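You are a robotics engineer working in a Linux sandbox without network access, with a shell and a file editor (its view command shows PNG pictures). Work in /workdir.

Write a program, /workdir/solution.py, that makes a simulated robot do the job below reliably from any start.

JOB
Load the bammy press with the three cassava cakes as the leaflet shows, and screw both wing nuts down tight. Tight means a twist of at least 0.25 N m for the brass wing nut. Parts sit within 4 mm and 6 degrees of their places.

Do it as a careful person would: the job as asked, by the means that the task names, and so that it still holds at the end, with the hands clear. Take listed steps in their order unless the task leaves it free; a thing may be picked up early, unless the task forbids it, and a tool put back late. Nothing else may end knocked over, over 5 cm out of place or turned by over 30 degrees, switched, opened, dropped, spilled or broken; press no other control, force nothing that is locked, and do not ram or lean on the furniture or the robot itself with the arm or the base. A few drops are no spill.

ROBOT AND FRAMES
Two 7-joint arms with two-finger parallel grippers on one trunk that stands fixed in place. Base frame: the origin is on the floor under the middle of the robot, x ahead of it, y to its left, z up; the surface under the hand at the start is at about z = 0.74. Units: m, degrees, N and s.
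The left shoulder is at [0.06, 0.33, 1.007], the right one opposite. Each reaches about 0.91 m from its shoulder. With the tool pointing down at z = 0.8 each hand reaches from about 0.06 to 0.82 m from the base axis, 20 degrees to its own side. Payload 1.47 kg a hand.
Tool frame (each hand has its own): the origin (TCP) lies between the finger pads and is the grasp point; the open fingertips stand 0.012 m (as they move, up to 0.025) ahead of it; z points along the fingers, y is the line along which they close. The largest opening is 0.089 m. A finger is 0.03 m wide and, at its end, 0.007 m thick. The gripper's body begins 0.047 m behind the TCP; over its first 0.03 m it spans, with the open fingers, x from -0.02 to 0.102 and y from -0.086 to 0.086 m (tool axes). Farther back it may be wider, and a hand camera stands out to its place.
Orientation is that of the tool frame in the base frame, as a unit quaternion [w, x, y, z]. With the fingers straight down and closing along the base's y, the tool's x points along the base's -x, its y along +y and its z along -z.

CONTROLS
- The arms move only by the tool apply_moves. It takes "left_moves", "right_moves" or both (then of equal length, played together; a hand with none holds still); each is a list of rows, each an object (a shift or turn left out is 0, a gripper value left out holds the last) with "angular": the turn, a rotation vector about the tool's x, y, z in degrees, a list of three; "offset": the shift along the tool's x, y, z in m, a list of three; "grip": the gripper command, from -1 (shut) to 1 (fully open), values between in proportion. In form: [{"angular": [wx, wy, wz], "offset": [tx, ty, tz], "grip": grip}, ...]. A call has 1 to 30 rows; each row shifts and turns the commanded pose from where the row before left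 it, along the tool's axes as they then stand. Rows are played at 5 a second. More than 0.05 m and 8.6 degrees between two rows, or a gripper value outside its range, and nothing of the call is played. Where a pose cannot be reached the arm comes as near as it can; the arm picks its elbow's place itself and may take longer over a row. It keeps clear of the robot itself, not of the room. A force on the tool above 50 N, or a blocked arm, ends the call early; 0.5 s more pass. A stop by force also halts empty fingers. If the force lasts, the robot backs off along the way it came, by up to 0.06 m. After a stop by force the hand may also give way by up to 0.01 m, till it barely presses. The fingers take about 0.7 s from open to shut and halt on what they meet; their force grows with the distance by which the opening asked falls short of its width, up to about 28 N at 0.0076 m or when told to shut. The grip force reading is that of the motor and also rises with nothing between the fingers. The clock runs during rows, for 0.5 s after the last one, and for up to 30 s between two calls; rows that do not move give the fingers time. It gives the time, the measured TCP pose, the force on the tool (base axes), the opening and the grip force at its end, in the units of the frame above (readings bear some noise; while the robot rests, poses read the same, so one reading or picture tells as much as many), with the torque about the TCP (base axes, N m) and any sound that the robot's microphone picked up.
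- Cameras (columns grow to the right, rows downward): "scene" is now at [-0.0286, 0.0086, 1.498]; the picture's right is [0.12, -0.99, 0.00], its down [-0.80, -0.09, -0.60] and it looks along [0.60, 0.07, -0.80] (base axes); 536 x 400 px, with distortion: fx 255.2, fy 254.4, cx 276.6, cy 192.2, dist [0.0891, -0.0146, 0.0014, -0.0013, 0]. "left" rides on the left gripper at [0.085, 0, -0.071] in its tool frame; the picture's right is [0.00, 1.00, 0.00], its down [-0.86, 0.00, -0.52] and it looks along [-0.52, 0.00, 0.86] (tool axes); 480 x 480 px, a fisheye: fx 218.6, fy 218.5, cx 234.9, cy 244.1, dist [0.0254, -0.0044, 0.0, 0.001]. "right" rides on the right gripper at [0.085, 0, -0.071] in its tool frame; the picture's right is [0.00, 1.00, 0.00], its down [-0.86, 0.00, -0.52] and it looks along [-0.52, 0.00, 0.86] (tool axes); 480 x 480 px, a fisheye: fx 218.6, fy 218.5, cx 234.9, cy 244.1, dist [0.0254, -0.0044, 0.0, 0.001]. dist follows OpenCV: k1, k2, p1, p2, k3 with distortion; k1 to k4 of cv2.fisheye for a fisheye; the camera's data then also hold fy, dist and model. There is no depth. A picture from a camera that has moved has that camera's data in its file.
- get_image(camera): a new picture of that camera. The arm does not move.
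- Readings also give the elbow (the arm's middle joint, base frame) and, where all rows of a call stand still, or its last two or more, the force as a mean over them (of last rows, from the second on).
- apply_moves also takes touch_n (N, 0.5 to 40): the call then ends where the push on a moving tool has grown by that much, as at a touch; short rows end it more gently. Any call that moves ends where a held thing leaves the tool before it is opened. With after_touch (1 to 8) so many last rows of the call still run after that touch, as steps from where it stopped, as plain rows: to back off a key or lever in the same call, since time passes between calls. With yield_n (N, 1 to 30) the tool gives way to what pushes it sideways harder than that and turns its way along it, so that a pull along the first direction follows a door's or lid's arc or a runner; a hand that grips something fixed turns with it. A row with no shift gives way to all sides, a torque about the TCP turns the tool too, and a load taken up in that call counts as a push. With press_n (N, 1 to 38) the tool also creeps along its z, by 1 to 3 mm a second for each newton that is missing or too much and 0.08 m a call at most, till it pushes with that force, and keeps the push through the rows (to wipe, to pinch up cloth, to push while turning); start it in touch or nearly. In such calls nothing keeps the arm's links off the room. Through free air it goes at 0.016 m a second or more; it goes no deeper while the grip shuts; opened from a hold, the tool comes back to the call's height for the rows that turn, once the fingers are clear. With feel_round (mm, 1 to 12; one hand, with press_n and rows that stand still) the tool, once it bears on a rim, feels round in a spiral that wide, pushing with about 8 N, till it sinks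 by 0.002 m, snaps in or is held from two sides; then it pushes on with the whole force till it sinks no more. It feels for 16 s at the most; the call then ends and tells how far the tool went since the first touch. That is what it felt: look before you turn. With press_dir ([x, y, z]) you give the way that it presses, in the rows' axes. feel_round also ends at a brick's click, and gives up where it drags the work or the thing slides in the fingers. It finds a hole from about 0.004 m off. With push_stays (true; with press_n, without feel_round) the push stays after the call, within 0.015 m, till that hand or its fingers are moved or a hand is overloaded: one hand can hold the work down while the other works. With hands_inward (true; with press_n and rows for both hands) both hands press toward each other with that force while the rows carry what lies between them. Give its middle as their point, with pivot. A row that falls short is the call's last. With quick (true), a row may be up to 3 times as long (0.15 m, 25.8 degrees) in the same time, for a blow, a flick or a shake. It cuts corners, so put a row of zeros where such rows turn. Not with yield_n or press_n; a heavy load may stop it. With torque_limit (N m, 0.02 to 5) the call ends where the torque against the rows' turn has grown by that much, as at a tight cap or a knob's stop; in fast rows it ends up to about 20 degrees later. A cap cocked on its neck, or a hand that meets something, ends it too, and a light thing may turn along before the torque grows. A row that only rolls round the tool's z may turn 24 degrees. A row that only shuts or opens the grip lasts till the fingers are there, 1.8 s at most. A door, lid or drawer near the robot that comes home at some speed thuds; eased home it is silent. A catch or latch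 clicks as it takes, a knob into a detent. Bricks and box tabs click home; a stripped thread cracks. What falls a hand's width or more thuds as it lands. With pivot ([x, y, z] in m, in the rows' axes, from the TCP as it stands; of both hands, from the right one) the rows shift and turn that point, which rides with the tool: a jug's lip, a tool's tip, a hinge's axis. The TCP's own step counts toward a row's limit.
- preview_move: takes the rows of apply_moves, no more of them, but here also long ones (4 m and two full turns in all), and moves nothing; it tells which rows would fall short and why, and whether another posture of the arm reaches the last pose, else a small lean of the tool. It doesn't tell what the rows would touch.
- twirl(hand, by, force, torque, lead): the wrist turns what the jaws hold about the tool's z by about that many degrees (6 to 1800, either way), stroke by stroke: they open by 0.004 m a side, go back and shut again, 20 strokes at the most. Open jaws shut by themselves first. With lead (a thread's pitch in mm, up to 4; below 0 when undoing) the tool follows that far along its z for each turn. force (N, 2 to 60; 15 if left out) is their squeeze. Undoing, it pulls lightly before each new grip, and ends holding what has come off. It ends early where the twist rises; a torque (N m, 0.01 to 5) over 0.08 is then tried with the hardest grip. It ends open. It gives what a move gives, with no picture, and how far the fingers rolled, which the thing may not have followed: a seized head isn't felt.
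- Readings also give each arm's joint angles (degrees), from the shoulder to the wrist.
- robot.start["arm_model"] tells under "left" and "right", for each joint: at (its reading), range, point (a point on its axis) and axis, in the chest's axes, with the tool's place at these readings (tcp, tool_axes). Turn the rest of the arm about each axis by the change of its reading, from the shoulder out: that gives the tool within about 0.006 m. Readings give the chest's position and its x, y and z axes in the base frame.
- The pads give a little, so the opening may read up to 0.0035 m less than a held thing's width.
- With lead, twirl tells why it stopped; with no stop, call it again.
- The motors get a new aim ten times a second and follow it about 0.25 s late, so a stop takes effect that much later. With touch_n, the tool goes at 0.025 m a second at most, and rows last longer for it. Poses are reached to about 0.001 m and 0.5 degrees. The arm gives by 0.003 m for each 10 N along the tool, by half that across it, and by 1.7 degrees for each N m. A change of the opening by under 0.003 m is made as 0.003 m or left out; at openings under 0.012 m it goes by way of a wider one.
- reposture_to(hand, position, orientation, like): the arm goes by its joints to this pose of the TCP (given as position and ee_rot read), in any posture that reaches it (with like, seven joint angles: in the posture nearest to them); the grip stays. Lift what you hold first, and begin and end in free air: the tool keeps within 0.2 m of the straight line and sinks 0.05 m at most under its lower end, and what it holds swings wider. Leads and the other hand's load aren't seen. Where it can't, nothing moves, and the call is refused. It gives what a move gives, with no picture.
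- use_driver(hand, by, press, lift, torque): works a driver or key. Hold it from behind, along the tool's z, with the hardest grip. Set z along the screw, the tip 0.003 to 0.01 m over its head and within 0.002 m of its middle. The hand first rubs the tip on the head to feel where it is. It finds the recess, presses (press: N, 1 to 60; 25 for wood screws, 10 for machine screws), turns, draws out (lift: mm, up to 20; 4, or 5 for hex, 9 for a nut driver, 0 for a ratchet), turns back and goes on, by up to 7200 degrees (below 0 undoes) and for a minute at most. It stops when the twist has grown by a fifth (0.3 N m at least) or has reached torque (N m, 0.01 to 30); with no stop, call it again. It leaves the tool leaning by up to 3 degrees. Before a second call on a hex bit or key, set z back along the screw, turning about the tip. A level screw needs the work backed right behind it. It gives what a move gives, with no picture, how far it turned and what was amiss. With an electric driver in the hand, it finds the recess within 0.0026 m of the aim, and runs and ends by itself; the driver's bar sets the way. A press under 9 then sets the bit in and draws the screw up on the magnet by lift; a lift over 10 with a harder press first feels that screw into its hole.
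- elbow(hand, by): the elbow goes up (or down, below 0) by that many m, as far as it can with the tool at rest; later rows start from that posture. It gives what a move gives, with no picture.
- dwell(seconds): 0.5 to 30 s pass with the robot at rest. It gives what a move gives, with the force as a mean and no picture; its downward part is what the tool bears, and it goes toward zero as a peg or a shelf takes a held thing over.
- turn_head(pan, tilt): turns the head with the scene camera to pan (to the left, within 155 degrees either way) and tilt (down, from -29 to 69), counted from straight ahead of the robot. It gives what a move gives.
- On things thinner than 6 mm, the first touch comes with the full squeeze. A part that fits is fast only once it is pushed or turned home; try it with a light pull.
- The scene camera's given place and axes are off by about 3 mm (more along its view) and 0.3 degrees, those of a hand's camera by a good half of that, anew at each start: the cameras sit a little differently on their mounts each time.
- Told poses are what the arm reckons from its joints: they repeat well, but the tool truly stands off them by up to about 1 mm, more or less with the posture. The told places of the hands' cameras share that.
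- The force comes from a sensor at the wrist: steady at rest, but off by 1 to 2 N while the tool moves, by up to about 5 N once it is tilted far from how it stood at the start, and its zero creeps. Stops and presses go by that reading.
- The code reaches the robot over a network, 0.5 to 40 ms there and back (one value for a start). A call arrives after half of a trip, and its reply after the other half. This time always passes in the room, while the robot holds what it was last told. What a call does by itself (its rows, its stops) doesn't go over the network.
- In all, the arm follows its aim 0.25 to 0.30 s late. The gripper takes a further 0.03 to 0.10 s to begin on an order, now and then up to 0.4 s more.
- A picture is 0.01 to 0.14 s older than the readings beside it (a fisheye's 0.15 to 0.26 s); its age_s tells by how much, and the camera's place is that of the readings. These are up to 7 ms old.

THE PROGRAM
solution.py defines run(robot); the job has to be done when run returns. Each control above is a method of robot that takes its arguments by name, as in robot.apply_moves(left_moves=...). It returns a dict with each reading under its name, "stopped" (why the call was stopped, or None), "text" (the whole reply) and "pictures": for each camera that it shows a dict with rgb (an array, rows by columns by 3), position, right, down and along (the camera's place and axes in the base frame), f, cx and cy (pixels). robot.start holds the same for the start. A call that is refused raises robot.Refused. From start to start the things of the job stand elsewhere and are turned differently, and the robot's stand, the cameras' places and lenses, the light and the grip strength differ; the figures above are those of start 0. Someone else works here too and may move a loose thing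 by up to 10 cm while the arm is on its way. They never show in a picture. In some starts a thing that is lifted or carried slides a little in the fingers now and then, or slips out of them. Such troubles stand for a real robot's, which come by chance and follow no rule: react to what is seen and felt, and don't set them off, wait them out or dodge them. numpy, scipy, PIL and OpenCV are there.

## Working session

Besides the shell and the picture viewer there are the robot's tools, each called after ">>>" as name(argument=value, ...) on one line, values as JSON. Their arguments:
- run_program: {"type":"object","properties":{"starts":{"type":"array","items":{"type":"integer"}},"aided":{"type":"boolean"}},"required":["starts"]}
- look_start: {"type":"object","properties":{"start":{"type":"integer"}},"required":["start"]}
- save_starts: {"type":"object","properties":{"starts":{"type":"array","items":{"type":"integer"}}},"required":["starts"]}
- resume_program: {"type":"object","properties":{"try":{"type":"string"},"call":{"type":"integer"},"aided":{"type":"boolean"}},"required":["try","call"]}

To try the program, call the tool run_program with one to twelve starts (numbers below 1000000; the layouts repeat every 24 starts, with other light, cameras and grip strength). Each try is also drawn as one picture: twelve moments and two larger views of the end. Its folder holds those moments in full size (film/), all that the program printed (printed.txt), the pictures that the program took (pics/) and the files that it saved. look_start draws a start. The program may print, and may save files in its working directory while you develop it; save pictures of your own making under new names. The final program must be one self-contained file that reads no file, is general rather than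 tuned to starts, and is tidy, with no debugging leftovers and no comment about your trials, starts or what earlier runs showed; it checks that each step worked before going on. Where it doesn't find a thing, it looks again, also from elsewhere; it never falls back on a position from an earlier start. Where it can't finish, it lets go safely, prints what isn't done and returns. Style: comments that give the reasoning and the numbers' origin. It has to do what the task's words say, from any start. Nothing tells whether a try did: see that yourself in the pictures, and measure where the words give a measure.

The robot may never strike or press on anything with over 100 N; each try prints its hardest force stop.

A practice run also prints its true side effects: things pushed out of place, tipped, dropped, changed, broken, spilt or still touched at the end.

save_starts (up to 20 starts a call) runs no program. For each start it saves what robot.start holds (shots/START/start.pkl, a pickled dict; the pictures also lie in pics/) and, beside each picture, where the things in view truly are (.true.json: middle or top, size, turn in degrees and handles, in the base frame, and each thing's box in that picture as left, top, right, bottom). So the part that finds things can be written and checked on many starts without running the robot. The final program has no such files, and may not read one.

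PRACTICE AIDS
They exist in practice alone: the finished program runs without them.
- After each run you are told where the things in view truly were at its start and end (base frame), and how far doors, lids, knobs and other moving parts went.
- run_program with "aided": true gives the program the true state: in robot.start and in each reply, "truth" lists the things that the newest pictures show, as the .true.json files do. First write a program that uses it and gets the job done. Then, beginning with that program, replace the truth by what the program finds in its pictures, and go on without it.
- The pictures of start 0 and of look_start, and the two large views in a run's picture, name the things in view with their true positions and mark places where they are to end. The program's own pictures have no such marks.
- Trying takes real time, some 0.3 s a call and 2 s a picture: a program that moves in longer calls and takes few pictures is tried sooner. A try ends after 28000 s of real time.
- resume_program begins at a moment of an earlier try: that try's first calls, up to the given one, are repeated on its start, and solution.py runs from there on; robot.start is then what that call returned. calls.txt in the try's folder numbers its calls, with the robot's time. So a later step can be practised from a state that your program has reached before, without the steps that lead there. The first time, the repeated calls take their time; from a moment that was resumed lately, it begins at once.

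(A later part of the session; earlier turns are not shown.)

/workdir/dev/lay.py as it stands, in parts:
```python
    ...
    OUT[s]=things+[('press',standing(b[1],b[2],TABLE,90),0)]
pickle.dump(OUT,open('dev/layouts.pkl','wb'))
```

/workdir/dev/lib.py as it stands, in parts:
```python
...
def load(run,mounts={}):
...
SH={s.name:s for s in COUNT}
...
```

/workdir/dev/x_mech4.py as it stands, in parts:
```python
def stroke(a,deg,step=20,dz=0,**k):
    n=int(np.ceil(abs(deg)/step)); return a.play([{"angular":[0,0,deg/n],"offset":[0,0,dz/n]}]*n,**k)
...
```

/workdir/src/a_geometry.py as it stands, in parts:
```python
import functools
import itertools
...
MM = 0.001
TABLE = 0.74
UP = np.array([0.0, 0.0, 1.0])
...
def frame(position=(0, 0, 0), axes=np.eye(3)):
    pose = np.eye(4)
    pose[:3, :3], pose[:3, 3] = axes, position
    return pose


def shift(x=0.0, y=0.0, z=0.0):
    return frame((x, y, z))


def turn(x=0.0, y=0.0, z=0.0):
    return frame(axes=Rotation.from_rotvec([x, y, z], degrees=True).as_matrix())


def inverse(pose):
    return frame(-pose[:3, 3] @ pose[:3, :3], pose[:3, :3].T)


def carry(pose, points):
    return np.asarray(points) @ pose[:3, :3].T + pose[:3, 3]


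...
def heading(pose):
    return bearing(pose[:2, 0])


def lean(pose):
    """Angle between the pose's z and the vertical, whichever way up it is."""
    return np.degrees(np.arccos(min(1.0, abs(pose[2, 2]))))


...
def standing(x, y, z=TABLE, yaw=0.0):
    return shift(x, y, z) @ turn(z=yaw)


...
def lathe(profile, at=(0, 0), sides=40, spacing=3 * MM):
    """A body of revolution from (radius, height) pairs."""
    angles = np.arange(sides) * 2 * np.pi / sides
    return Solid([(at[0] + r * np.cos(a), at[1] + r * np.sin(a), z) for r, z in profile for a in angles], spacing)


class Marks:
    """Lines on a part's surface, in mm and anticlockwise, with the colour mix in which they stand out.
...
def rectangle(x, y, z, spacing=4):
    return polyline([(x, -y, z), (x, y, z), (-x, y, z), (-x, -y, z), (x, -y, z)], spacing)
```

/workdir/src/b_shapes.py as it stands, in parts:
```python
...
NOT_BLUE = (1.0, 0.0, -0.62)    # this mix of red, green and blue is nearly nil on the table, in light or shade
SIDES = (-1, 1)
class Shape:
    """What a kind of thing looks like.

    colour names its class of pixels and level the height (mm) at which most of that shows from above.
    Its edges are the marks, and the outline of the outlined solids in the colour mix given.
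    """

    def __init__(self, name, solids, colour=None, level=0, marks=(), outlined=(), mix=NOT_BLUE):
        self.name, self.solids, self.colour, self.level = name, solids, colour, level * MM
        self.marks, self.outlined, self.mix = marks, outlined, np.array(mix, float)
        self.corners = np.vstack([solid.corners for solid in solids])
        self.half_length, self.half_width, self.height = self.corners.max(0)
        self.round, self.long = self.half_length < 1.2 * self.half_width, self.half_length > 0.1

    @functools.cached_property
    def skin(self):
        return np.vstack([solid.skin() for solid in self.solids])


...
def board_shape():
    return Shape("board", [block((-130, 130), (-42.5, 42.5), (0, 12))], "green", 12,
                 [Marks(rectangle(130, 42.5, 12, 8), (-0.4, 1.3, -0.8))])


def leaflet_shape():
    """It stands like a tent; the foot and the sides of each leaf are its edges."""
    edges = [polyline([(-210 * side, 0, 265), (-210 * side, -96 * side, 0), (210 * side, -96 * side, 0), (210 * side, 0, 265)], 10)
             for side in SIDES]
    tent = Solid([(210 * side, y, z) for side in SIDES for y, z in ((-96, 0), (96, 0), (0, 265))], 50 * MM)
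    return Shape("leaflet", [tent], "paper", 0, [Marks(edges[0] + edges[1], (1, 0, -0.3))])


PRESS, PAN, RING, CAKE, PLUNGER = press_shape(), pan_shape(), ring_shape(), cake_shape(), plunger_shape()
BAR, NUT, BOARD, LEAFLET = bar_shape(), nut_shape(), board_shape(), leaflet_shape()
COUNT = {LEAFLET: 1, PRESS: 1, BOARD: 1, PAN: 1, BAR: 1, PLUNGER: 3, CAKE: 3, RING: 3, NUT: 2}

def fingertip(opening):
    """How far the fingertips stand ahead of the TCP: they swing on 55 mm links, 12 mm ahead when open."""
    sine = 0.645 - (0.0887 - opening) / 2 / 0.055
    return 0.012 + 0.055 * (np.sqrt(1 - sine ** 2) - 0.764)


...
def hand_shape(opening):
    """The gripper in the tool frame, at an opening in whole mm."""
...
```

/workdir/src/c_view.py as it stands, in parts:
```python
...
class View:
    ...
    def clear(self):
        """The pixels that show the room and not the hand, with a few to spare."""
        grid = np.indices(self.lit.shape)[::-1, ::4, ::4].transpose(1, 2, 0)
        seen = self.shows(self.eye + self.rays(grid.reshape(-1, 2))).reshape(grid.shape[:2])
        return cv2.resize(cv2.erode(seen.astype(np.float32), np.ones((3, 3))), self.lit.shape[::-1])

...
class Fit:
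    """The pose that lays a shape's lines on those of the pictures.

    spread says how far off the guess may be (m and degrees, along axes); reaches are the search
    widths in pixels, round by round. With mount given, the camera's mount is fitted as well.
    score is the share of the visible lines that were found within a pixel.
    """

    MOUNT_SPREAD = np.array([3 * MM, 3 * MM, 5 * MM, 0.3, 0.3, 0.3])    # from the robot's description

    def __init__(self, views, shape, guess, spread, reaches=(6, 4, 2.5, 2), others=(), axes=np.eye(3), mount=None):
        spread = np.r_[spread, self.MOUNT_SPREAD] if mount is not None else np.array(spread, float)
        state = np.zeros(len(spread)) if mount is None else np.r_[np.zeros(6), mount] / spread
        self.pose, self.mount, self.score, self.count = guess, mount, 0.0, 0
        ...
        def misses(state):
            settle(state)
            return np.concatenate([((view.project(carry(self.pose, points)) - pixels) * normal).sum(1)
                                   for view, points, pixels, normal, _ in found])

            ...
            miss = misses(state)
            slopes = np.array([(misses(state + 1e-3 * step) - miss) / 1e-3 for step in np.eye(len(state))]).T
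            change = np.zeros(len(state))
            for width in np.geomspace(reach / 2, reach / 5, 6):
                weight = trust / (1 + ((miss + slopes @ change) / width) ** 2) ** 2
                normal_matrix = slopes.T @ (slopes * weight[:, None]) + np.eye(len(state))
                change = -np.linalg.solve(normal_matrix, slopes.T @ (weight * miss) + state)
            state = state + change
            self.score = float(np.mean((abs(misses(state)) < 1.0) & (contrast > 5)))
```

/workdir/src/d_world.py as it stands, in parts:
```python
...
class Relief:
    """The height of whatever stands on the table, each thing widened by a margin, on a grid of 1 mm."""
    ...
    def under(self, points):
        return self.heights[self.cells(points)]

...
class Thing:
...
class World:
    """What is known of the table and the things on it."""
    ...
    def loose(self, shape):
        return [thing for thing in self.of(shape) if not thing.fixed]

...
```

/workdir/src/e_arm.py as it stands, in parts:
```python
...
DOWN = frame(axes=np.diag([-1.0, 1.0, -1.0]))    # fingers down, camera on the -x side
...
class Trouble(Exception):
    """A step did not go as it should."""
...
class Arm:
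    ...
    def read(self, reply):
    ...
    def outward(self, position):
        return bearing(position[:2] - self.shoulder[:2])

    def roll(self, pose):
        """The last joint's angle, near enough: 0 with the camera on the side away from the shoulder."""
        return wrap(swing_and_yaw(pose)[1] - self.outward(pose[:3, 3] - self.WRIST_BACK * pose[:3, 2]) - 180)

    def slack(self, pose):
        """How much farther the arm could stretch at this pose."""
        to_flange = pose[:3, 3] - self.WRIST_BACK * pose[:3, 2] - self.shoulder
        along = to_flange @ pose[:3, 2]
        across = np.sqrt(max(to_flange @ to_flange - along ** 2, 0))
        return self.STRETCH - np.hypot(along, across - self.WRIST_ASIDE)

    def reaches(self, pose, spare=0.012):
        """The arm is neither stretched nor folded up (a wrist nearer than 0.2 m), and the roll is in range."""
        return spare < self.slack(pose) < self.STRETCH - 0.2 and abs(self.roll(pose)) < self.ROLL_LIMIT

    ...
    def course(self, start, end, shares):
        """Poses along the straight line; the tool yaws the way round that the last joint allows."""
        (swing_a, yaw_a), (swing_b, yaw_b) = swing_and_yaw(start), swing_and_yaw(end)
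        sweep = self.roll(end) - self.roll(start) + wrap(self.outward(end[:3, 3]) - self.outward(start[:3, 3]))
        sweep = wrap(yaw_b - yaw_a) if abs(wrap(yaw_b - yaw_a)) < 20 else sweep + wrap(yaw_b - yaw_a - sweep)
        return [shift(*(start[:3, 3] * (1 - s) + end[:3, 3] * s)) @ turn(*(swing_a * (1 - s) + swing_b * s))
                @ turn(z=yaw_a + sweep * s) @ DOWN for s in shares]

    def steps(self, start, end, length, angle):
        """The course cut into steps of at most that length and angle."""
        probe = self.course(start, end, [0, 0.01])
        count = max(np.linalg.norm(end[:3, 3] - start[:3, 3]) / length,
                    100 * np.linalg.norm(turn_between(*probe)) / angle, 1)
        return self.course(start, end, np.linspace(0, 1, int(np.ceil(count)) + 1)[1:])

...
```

```bash
cd /workdir && python - <<'E'
p='src/c_view.py'; s=open(p).read()
s=s.replace("(abs(misses(state)) < 1.0) & (contrast > 5)","(abs(misses(state)) < shape.slop) & (contrast > 5)")
s=s.replace("score is the share of the visible lines that were found within a pixel.","score is the share of the visible lines that were found where the fitted pose puts them.")
open(p,'w').write(s)
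p='src/b_shapes.py'; s=open(p).read()
s=s.replace("""    Its edges are the marks, and the outline of the outlined solids in the colour mix given.
""","""    Its edges are the marks, and the outline of the outlined solids in the colour mix given;
    they may be off by slop pixels.
""")
s=s.replace("outlined=(), mix=NOT_BLUE):","outlined=(), mix=NOT_BLUE, slop=1.0):")
s=s.replace("self.marks, self.outlined, self.mix = marks, outlined, np.array(mix, float)","self.marks, self.outlined, self.mix, self.slop = marks, outlined, np.array(mix, float), slop")
s=s.replace("[Marks(rectangle(130, 42.5, 12, 8), (-0.4, 1.3, -0.8))])","[Marks(rectangle(130, 42.5, 12, 8), (-0.4, 1.3, -0.8))], slop=2)")
s=s.replace("[Marks(edges[0] + edges[1], (1, 0, -0.3))])","[Marks(edges[0] + edges[1], (1, 0, -0.3))], slop=2)")
s=s.replace("COUNT = {LEAFLET: 1, PRESS: 1, BOARD: 1, PAN: 1, BAR: 1, PLUNGER: 3, CAKE: 3, RING: 3, NUT: 2}","COUNT = {PRESS: 1, BAR: 1, PAN: 1, BOARD: 1, LEAFLET: 1, PLUNGER: 3, CAKE: 3, RING: 3, NUT: 2}")
open(p,'w').write(s)
import pickle,numpy as np
L=pickle.load(open('dev/layouts.pkl','rb'))
L[15][-1][1][:2,3]=(.5875,.12)
pickle.dump(L,open('dev/layouts.pkl','wb'))
E
cat > src/f_plan.py <<'E'


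# ---------------------------------------------------------------- planning

@dataclasses.dataclass(frozen=True)
class Grip:
    """A way to take a part; lengths in mm."""
    width: int               # of the part between the pads
    tips: tuple              # lowest and highest place for the fingertips above the part's underside
    yaws: tuple = (0, 180)   # of the tool against the part
    leans: tuple = (0,)      # about the tool's x: only for parts that cannot be met from the side that suits the arm
    asked: int = 0           # the opening asked for to hold it
    drop: int = 3            # how far above its seat it may be let go
    fits: bool = True        # whether the part can go into the press in this grip


ALL_ROUND = tuple(range(0, 360, 15))
GRIPS = {
    # The fingers meet the fences 3 mm before the pan is down.
    PAN: [Grip(82, (4, 10), leans=(0, -12, 12), drop=7)],
    # The fingertips stay above the pan's wall, which stands 14 mm over the seats.
    RING: [Grip(59, (17, 26), ALL_ROUND)],
    # A cake gives 1 mm for 0.65 N, so this squeezes it with some 3 N, well under the 7 N that dent it.
    # There is no room for fingers in a ring: the cake is let go once its lower end is in.
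    CAKE: [Grip(50, (7, 13), ALL_ROUND, asked=44, drop=34)],
    # By the knob, above the ring's rim.
    PLUNGER: [Grip(24, (21, 30), ALL_ROUND)],
    BAR: [Grip(34, (3, 11), leans=(0, -12, 12, -24, 24))],
    # By the hub; by the tips of the wings only to bring it within reach.
    NUT: [Grip(20, (3, 6)), Grip(45, (4, 12), (90, 270), fits=False)],
}
PITCHES = (0, 12, 24, 36, 46, -12, -24)    # about the closing axis; below 0 the camera dips towards the table
HOVER, HIGH = 45 * MM, 120 * MM            # how far back from a grasp the part is looked at


@dataclasses.dataclass
class Hold:
    """A planned grasp. It is square if the tool points along the part's axis."""
    arm: Arm
    grip: Grip
    tool: np.ndarray
    opening: float
    square: bool
    cost: float


class Planner:
    """Finds poses and ways for a hand that are clear of everything but the thing that it deals with."""

    # Room to spare round the hand, gap between each pad and the part (mm), and the price of making do with that.
    ROOM = ((7, 8, 0), (4, 5, 1.5), (1.5, 3, 4))
    LINK = lathe([(70, 0), (50, -50), (1, -70)], sides=12, spacing=12 * MM).skin()    # underside of wrist or forearm

    def __init__(self, world, thing):
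        self.world, self.thing, self.shape = world, thing, thing and thing.shape
        bodies = world.bodies(thing)
        self.relief = functools.lru_cache(None)(lambda margin: Relief(bodies, margin * MM))

    def lift(self, arm, tool, opening, margin):
        """How far the hand, at an opening in mm, and the arm behind it have to rise to be clear."""
        wrist = tool[:3, 3] - arm.WRIST_BACK * tool[:3, 2]
        links = [self.LINK + wrist + share * (arm.shoulder - wrist) for share in (0, 0.15, 0.3)]
        return self.relief(margin).lift(np.vstack([carry(tool, hand_shape(opening).skin), *links]))

    @staticmethod
    def strain(arm, tool):
        """A price for postures near the arm's limits."""
        return (arm.roll(tool) / arm.ROLL_LIMIT) ** 4 + max(0, 2 - arm.slack(tool) / (20 * MM))

    def hold(self, arm, pose, square):
        """The best grasp on the thing at that pose, or None; if square, only one that can fit it to the press."""
        options = []
        for grip in GRIPS[self.shape]:
            ends = [(x * 15 * MM, y * grip.width * MM / 2, 0) for x in SIDES for y in SIDES]
            for yaw, pitch, side in itertools.product(grip.yaws, PITCHES, grip.leans):
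                if square == (grip.fits and pitch == side == 0):
                    # The middle of the pads, 8 mm behind the fingertips, lies on the part's axis.
                    tips = turn(z=yaw) @ DOWN @ turn(y=pitch) @ turn(x=side) @ shift(z=8 * MM)
                    rise = grip.tips[0] * MM - carry(tips, ends)[:, 2].min()
                    tool = pose @ shift(z=rise) @ tips @ shift(z=-fingertip(grip.width * MM))
                    if arm.reaches(tool) and arm.reaches(tool @ shift(z=-HIGH)) and lean(tool) < 50:
                        cost = abs(pitch) / 12 + 6 * abs(tool[2, 1]) + (not grip.fits) + self.strain(arm, tool)
                        options.append((cost, grip, tool))
        best = None
        for cost, grip, tool in sorted(options, key=lambda option: option[0]):
            for margin, gap, price in self.ROOM:
                if best and cost + price >= best.cost:
                    break
                opening = min(grip.width + 2 * gap, 88)
                passes = [(0, grip.width), (0, opening), (HOVER / 2, opening), (HOVER, opening)]
                lift = max(self.lift(arm, tool @ shift(z=-back), width, margin) for back, width in passes)
                rise = max(0, lift + 2 * MM) / abs(pose[2, 2])
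                total = cost + price + rise / (3 * MM)
                if rise < (grip.tips[1] - grip.tips[0]) * MM and not (best and total >= best.cost):
                    best = Hold(arm, grip, shift(*(rise * pose[:3, 2])) @ tool, opening * MM, square, total)
        return best

    def release(self, arm, grip, held, pose, yaws, margin):
        """The best tool pose in which to let the thing go at that pose, turned by one of the yaws; or None.

        held is the thing's pose in the tool frame. Where the fingers have no room, it is let go higher up.
        """
        options = []
        for yaw in yaws:
            tool = pose @ turn(z=yaw) @ inverse(held)
            if arm.reaches(tool, 6 * MM) and arm.reaches(shift(z=HOVER) @ tool, 6 * MM):
                drop = max(0, self.lift(arm, tool, min(grip.width + 10, 88), margin) + 1 * MM)
                if drop < grip.drop * MM:
                    options.append((self.strain(arm, tool) + drop / (10 * MM), shift(z=drop) @ tool))
        return min(options, key=lambda option: option[0])[1] if options else None

    def seating(self, arm, place, held=None):
        """The tool pose that lets the thing go in its place in the press, or None."""
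        grip = GRIPS[self.shape][0]
        if held is None:
            held = inverse(shift(z=grip.tips[0] * MM + fingertip(grip.width * MM)) @ DOWN)
        if self.shape is NUT:
            # Turned as for the beginning of a stroke.
            yaws = [arm.outward(place[:3, 3]) + 270 - heading(place @ inverse(held))]
        else:
            yaws = (0, 180)    # the fingers close across the press, where the neighbours leave room
        return self.release(arm, grip, held, place, yaws, 3)

    def staging(self, arm, grip, held, takers, towards):
        """The tool pose that sets the thing down on a free spot from which one of the takers can take it squarely."""
        low, high = self.world.area
        spots = np.mgrid[low[0] + 0.09:0.8:0.025, low[1] + 0.09:high[1] - 0.09:0.025].reshape(2, -1).T
        detour = 0.7 * np.linalg.norm(spots - self.thing.pose[:2, 3], axis=1) + np.linalg.norm(spots - towards[:2, 3], axis=1)
        outline = self.shape.skin[::7]
        for room in (35, 20, 8):
            for x, y in spots[np.argsort(detour)]:
                for yaw in [0] if self.shape.round else range(0, 180, 30):
                    pose = standing(x, y, TABLE, yaw)
                    points = carry(pose, outline)
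                    if (self.relief(room).under(points).max() > TABLE + MM
                            or np.any(points[:, :2] < low + 0.04) or np.any(points[:, :2] > high - 0.04)):
                        continue
                    tool = self.release(arm, dataclasses.replace(grip, drop=3), held, pose, grip.yaws, 7)
                    # Well within reach, so that a little sliding or a rough first measure does not spoil it.
                    if tool is not None and any(taker.slack(shift(z=0.1) @ pose @ DOWN) > 0.04 and self.hold(taker, pose, True)
                                                for taker in takers):
                        return tool
        return None

    def route(self, arm, goal, held=None):
        """Poses that lead to the goal, or to the lowest clear point above it.

        A carried thing is kept low and over bare table if it can be, so that little harm is done if it slips.
        """
        cloud = hand_shape(round(arm.opening / MM)).skin[::2]
        if held is not None:
            cloud = np.vstack([cloud, carry(held, self.shape.skin[::3])])
        relief, clearance = self.relief(15), 18 * MM
        middle = arm.course(arm.pose, goal, [0.5])[0]
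        options = []
        for aside in [None, *itertools.product((-0.2, -0.1, 0, 0.1), (-0.2, -0.1, 0, 0.1, 0.2))]:
            corners = [arm.pose, goal] if aside is None else [arm.pose, shift(*aside) @ middle, goal]
            poses = [arm.pose] + [pose for a, b in zip(corners, corners[1:]) for pose in arm.steps(a, b, 12 * MM, 2.5)]
            lifts = np.array([max(0, relief.lift(carry(pose, cloud)) + clearance) for pose in poses])
            # Rise early and sink late, by at most 10 mm from one pose to the next.
            away = np.maximum(abs(np.subtract.outer(*[np.arange(len(poses))] * 2)) - 1, 0)
            lifts = (lifts - 10 * MM * away).max(1)
            poses = [shift(z=lift) @ pose for lift, pose in zip(lifts, poses)]
            if all(arm.slack(pose) > 3 * MM for pose in poses[::2]) and (aside is None or arm.reaches(corners[1])):
                options.append((np.sum(1 + lifts / (30 * MM)), poses))
                if held is None or options[0][0] < 1.3 * len(poses):
                    break
        if not options:
            raise Trouble(f"the {arm.side} arm finds no clear way")
        return min(options, key=lambda option: option[0])[1]
E
sed -i 's/^import functools/import dataclasses\nimport functools/' src/a_geometry.py
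sed -i 's/\[a-e\]_/[a-f]_/' dev/lib.py
cat > dev/p1.py <<'E'
exec(open('/workdir/dev/lib.py').read())
LAY=pickle.load(open('dev/layouts.pkl','rb'))
class R: start=pickle.load(open('shots/0/start.pkl','rb'))
ARMS=[Arm(R,'left'),Arm(R,'right')]
def world(s):
    W=World.__new__(World); W.area=np.array([.28,-.5]),np.array([1.09,.74]); W.things=[]
    for k,p,tilt in LAY[s]:
        W.things.append(Thing(SH[k],p))
    for (k,p,tilt),t in zip(LAY[s],W.things):
        if tilt:
            b=W.of(BOARD)[0].pose; q=carry(inverse(b),p[:3,3]); e=abs(q[:2])-(.13,.0425); i=np.argmax(e); d=b[:3,i]*np.sign(q[i])
            c=shift(z=.011); t.pose=standing(*p[:3,3])@c@turn(*(tilt*np.cross(UP,d)))@inverse(c)
    P=W.of(PRESS)[0].pose
    for x in (.92,.94,.96,.98,1.0):
        lp=standing(x,P[1,3]+.03,TABLE,90); r=Relief([(LEAFLET,lp)],.01)
        if all(r.lift(carry(t.pose,t.shape.corners))<.002 for t in W.things): break
    W.things.append(Thing(LEAFLET,lp))
    return W
def places(P):
    yield PAN,P@shift(z=.03)
    for sh,z in((RING,.034),(CAKE,.034),(PLUNGER,.056)):
        for k in(1,0,-1): yield sh,P@shift(.076*k,0,z)
    yield BAR,P@shift(z=.102)
    for k in(1,-1): yield NUT,P@shift(.148*k,0,.132)
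def sim(s,W):
    P=W.of(PRESS)[0].pose; out=[]
    for shape,place in places(P):
        for it in range(3):
            opts=[]
            for t in W.loose(shape):
                pl=Planner(W,t); takers=[a for a in ARMS if pl.seating(a,place) is not None]
                for a in ARMS:
                    h=pl.hold(a,t.pose,True) or pl.hold(a,t.pose,False)
                    if h: opts.append((not(h.square and a in takers),h.square,-round(t.pose[1,3],2),h.cost,t,h,pl,takers))
            if not opts: out.append(f'[NO HOLD {shape.name}]'); t=W.loose(shape)[0]; t.pose=place; t.fixed=True; break
            sh,_,_,c,t,h,pl,takers=min(opts,key=lambda o:o[:4]); held=inverse(h.tool)@t.pose
            tag=f'{shape.name[:3]}{h.arm.side[0].upper()}'+(f'^{lean(h.tool):.0f}' if lean(h.tool)>1 else '')+(f'(c{c:.0f})' if c>3.5 else '')
            h.arm.pose=shift(z=.02)@h.tool; h.arm.opening=h.grip.width*MM
            if not takers: out.append(f'[NO TAKER {shape.name}]'); t.pose=place; t.fixed=True; break
            if not sh:
                g=pl.seating(h.arm,place,held)
                if g is None: out.append(f'[NO SEAT {tag}]'); t.pose=place; t.fixed=True; break
                try: r=pl.route(h.arm,shift(z=.02)@g,held)
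                except Trouble: out.append('[NO ROUTE]')
                out.append(tag); t.pose=place; t.fixed=True; break
            g=pl.staging(h.arm,h.grip,held,takers,place)
            if g is None: out.append(f'[NO SPOT {tag}]'); t.pose=place; t.fixed=True; break
            try: r=pl.route(h.arm,shift(z=.02)@g,held)
            except Trouble: out.append('[NO ROUTE]')
            t.pose=g@held; t.pose=standing(*t.pose[:2,3],TABLE,heading(t.pose)); out.append(tag+'>(%.2f,%.2f)'%tuple(t.pose[:2,3]))
    return ' '.join(out)
if __name__=='__main__':
  for s in map(int,sys.argv[1:]):
    t0=time.time(); r=sim(s,world(s)); print(s,'%.0fs'%(time.time()-t0),r,flush=True)
E
(python dev/p1.py 0 1 2 3 4 5 6 7 8 9 10 11 > v/p1a.txt 2>&1 &) ; timeout 570 python dev/p1.py 12 13 14 15 16 17 18 19 20 21 22 23; cat v/p1a.txt
```

```text
12 3s panL rinL rinL rinR cakR cakR cakR^26>(0.65,-0.21) cakR pluR pluR pluR barR^24>(0.70,0.09) barL nutL nutR^24>(0.65,-0.21) nutR
13 3s panL rinL rinL rinL^12>(0.72,0.32) [NO SEAT rinL] cakL cakR cakR pluR^24>(0.47,0.17) pluL pluR pluR barL nutL^24>(0.70,0.24) nutL nutR
14 2s panL rinL rinL rinL^24>(0.72,0.39) rinL cakL cakR cakR pluL pluR pluR barL nutL nutL^24>(0.70,0.09) nutL
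15 4s panL [NO SEAT rinL] [NO SEAT rinL] rinL cakL cakR cakR^12>(0.62,-0.11) cakR pluR^24>(0.47,0.14) pluL pluR pluR barL^12>(0.47,0.09) barR nutL^12(c5)>(0.70,0.24) nutL nutR^36(c4)>(0.65,-0.11) nutR
16 3s panL [NO SEAT rinL] [NO SEAT rinL] rinL^12>(0.70,0.52) rinL cakL^12>(0.47,0.21) cakL cakL^46(c5)>(0.47,0.17) cakL cakR pluL pluR^12>(0.47,0.17) pluL pluR^24>(0.47,0.11) pluL barL^12>(0.70,0.21) barL nutL nutR
17 3s panR rinL rinL rinL^24>(0.67,0.42) rinL cakL cakL cakR pluR^24>(0.47,0.14) pluL pluR pluR^12>(0.65,-0.14) pluR barL nutL^24>(0.62,0.36) nutL nutR
18 2s panL rinL rinL rinL^12>(0.72,0.32) rinL cakL cakR cakR pluL pluR pluR barL^12>(0.70,0.17) barL nutL nutR
19 3s panL rinL [NO SEAT rinL] rinL^12>(0.70,0.32) [NO SEAT rinL] cakL cakR cakR pluL^24>(0.47,0.07) pluL pluR pluR^46(c4)>(0.62,-0.19) pluR barL^12>(0.47,0.17) barR nutR^46(c9)>(0.70,0.11) nutL nutR
20 3s panL rinL rinL rinR cakR cakR cakR^22>(0.62,-0.31) cakR pluR pluR^24>(0.47,-0.06) pluL pluR^36(c4)>(0.72,-0.31) pluR barR^12>(0.72,-0.26) barR nutL nutR>(0.70,-0.14) nutR
21 3s panL rinL rinL rinL^12>(0.65,0.32) rinL cakL cakR cakR pluL^36>(0.47,0.19) pluL pluR pluR^24>(0.70,-0.16) pluR barL nutL nutL
22 2s panL [NO SEAT rinL] rinL rinL^36>(0.72,0.32) rinL cakR cakR cakR^23 pluR pluR pluR barL^12>(0.70,0.09) barL nutL nutL^36(c4)>(0.70,-0.14) nutR
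23 3s panL rinL [NO SEAT rinL] rinL^12>(0.57,0.27) rinL cakR cakR cakR^24>(0.72,-0.19) cakR pluL pluR pluR barL^12>(0.70,0.09) barL nutL nutL^36>(0.70,-0.11) nutR
0 3s panL rinL [NO SEAT rinL] rinL^12>(0.65,0.36) rinL cakL cakR cakR pluL pluR pluR barL nutL nutR^24>(0.67,-0.11) nutR
1 3s panL [NO SEAT rinR] rinL^12>(0.65,0.32) [NO SEAT rinL] rinL^12>(0.65,0.32) rinL cakL cakR cakR^12>(0.70,-0.16) cakR pluL^46(c5)>(0.47,0.04) pluL pluR pluR barL^12>(0.70,0.17) barL nutL nutR
2 4s panR rinL [NO SEAT rinL] [NO HOLD ring] cakR^26(c4)>(0.52,0.04) cakL cakR cakR^12>(0.52,-0.14) cakL pluL pluR pluR^46(c4)>(0.52,-0.11) pluL barL^24(c5)>(0.52,0.02) barR nutL^12>(0.72,0.24) nutL nutR^12>(0.72,-0.21) nutR
3 3s panL rinL rinR rinL^36(c4)>(0.67,0.27) rinL cakR cakR cakR^22 pluL pluR pluR^12>(0.65,-0.24) pluR barL^24>(0.47,0.02) barR nutL^24>(0.70,0.21) nutL nutR
4 3s panL rinL rinL rinL cakL cakL cakR pluL pluL^36>(0.72,0.27) pluL pluL^46(c4)>(0.47,0.09) pluL barL^24(c4)>(0.72,0.39) barL nutL nutL
5 3s panL rinL rinL [NO SEAT rinL] cakL cakL cakR pluL pluR^24>(0.62,-0.04) pluL pluL^36>(0.62,-0.04) pluL barL nutL nutL^12>(0.70,0.09) nutL
6 4s panL rinL^12>(0.62,0.46) rinL rinL^12>(0.62,0.46) rinL rinL^12>(0.45,0.21) rinL cakL^18 cakR^24>(0.47,0.21) cakL cakR pluL pluL^12>(0.47,0.21) pluL pluR>(0.47,0.04) pluL barL nutL nutR
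7 2s panR rinL rinL rinL^24>(0.72,0.32) rinL cakL cakR cakR^12>(0.47,-0.01) cakL pluL pluR pluR^24>(0.47,0.02) pluR barL nutL nutR
8 2s panL [NO SEAT rinL] rinL rinL cakL cakL cakR pluL pluR pluR^24>(0.67,-0.21) pluR barR^27(c5)>(0.47,0.09) barR nutL nutR
9 3s panL rinL rinL rinL^24>(0.70,0.36) rinL cakL^21 cakR cakR^11>(0.65,-0.16) cakR pluL pluR pluR^12>(0.70,-0.16) pluR barL^12>(0.70,0.09) barL nutL^12>(0.59,0.32) nutL nutR
10 4s panL rinL rinL [NO HOLD ring] cakL cakR^4(c4)>(0.52,0.02) cakL cakR^12>(0.52,0.02) cakL pluL pluR^12>(0.52,0.09) pluL pluR>(0.52,0.02) pluL barL^12>(0.52,0.17) barL nutL nutR^36>(0.70,-0.11) nutR
```

```bash
cd /workdir && python - <<'E'
p='src/f_plan.py'; s=open(p).read()
s=s.replace("""        if self.shape is NUT:
            # Turned as for the beginning of a stroke.
            yaws = [arm.outward(place[:3, 3]) + 270 - heading(place @ inverse(held))]
        else:
            yaws = (0, 180)    # the fingers close across the press, where the neighbours leave room
        return self.release(arm, grip, held, place, yaws, 3)""","""        if self.shape is NUT:
            yaws = [arm.outward(place[:3, 3]) + 90 - heading(place @ inverse(held))]    # a stroke begins at a roll of 90
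        else:
            # The fingers close across the press, where the neighbours leave room.
            yaws = np.array([0, 180]) - self.shape.round * heading(inverse(held))
        return self.release(arm, grip, held, place, yaws, 3)""")
s+='''

def choose(world, arms, things, place):
    """Of the things, the one to take next for a place, and how; None if none can be taken.

    One that can go straight in comes first, then one that would have to be brought nearer anyway.
    The places are filled from the left, so among equals it is the leftmost.
    """
    options = []
    for thing in things:
        planner = Planner(world, thing)
        holds = [planner.hold(arm, thing.pose, True) or planner.hold(arm, thing.pose, False) for arm in arms]
        holds = [(not (hold.square and planner.seating(hold.arm, place) is not None), hold) for hold in holds if hold]
        if holds:
            detour, hold = min(holds, key=lambda option: 10 * option[0] + option[1].cost)
            options.append(((detour, hold.square, -thing.pose[1, 3]), thing, hold))
    return min(options, key=lambda option: option[0])[1:] if options else None
'''
open(p,'w').write(s)
p='dev/p1.py'; s=open(p).read()
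a=s.index("            opts=[]"); b=s.index("            tag=")
s=s[:a]+'''            r=choose(W,ARMS,W.loose(shape),place)
            if not r: t=W.loose(shape)[0]; out.append(f'[NO HOLD {shape.name} {t.pose[:2,3]}]'); t.pose=place; t.fixed=True; break
            t,h=r; pl=Planner(W,t); takers=[a for a in ARMS if pl.seating(a,place) is not None]; sh=not(h.square and h.arm in takers); c=h.cost; held=inverse(h.tool)@t.pose
'''+s[b:]
s=s.replace("out.append(tag); t.pose=place","out.append(tag+('r%.0f'%h.arm.roll(g) if shape is NUT else '')); t.pose=place")
open(p,'w').write(s)
E
(python dev/p1.py 0 1 2 3 4 5 6 7 8 9 10 11 > v/p1a.txt 2>&1 &) ; timeout 570 python dev/p1.py 12 13 14 15 16 17 18 19 20 21 22 23 > v/p1b.txt; sleep 5; cat v/p1a.txt v/p1b.txt | grep -E "NO|\(c|Error" | sed -E 's/>\([-0-9.,]+\)/>/g'
```

```text
2 4s panR rinL rinL [NO HOLD ring [0.903 0.302]] cakR^26(c4)> cakL cakR cakR^12> cakL pluL pluR pluR^46(c4)> pluL barL^24(c5)> barR nutL^12> nutLr90 nutR^12> nutRr90
3 4s panL rinL rinR rinL^36(c4)> rinL cakR cakR cakR^22 pluL pluR pluR^12> pluR barL^24> barR nutL^24> nutLr90 nutRr90
4 3s panL rinL rinL rinL cakL cakL cakR pluL pluL^36> pluL pluR> pluL barL^24(c4)> barL nutLr90 nutLr90
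8 3s panL rinL rinL rinL cakL cakL cakR pluL pluR pluR^24> pluR barR^27(c5)> barR nutLr90 nutRr90
10 5s panL rinL rinL [NO HOLD ring [0.872 0.451]] cakL cakR^4(c4)> cakL cakR^12> cakL pluL pluR^12> pluL pluR> pluL barL^12> barL nutLr90 nutR^36> nutRr90
15 4s panL rinL rinL rinL cakL cakR cakR^12> cakR pluR^24> pluL pluR pluR barL^12> barR nutL^12(c5)> nutLr90 nutR^36(c4)> nutRr90
19 3s panL rinL rinL rinL^12> rinL cakL cakR cakR pluR^46(c4)> pluL pluR pluR barL^12> barR nutR^46(c9)> nutLr90 nutRr90
20 4s panL rinL rinL rinR cakR cakR cakR^22> cakR pluR pluR^24> pluL pluR^36(c4)> pluR barR^12> barR nutLr90 nutR> nutRr90
22 4s panL rinL rinL rinL^36> rinL cakR cakR cakR^23 pluR pluR pluR barL^12> barL nutLr90 nutL^36(c4)> nutRr90
```

```bash
cd /workdir && cat > dev/p2.py <<'E'
__name__='x'
exec(open('/workdir/dev/p1.py').read())
for s,lp in ((2,standing(.966,-.048,TABLE,79)),(10,standing(.96,.1,TABLE,90)),(10,None)):
    W=world(s); print(W.of(LEAFLET)[0].pose[:2,3])
    if lp is not None: W.of(LEAFLET)[0].pose=lp
    t=max(W.of(RING),key=lambda t:t.pose[0,3]); pl=Planner(W,t); h=pl.hold(ARMS[0],t.pose,False)
    print(s,h and (h.cost,lean(h.tool),ARMS[0].slack(h.tool),h.opening))
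E
python dev/p2.py
```

```text
[0.92 0.05]
2 (np.float64(4.046498178956872), np.float64(45.99999999999999), np.float64(0.03573671079695517), 0.075)
[0.92 0.2 ]
10 (np.float64(3.115203098883467), np.float64(36.00000000000001), np.float64(0.03769609534706608), 0.075)
[0.92 0.2 ]
10 None
```

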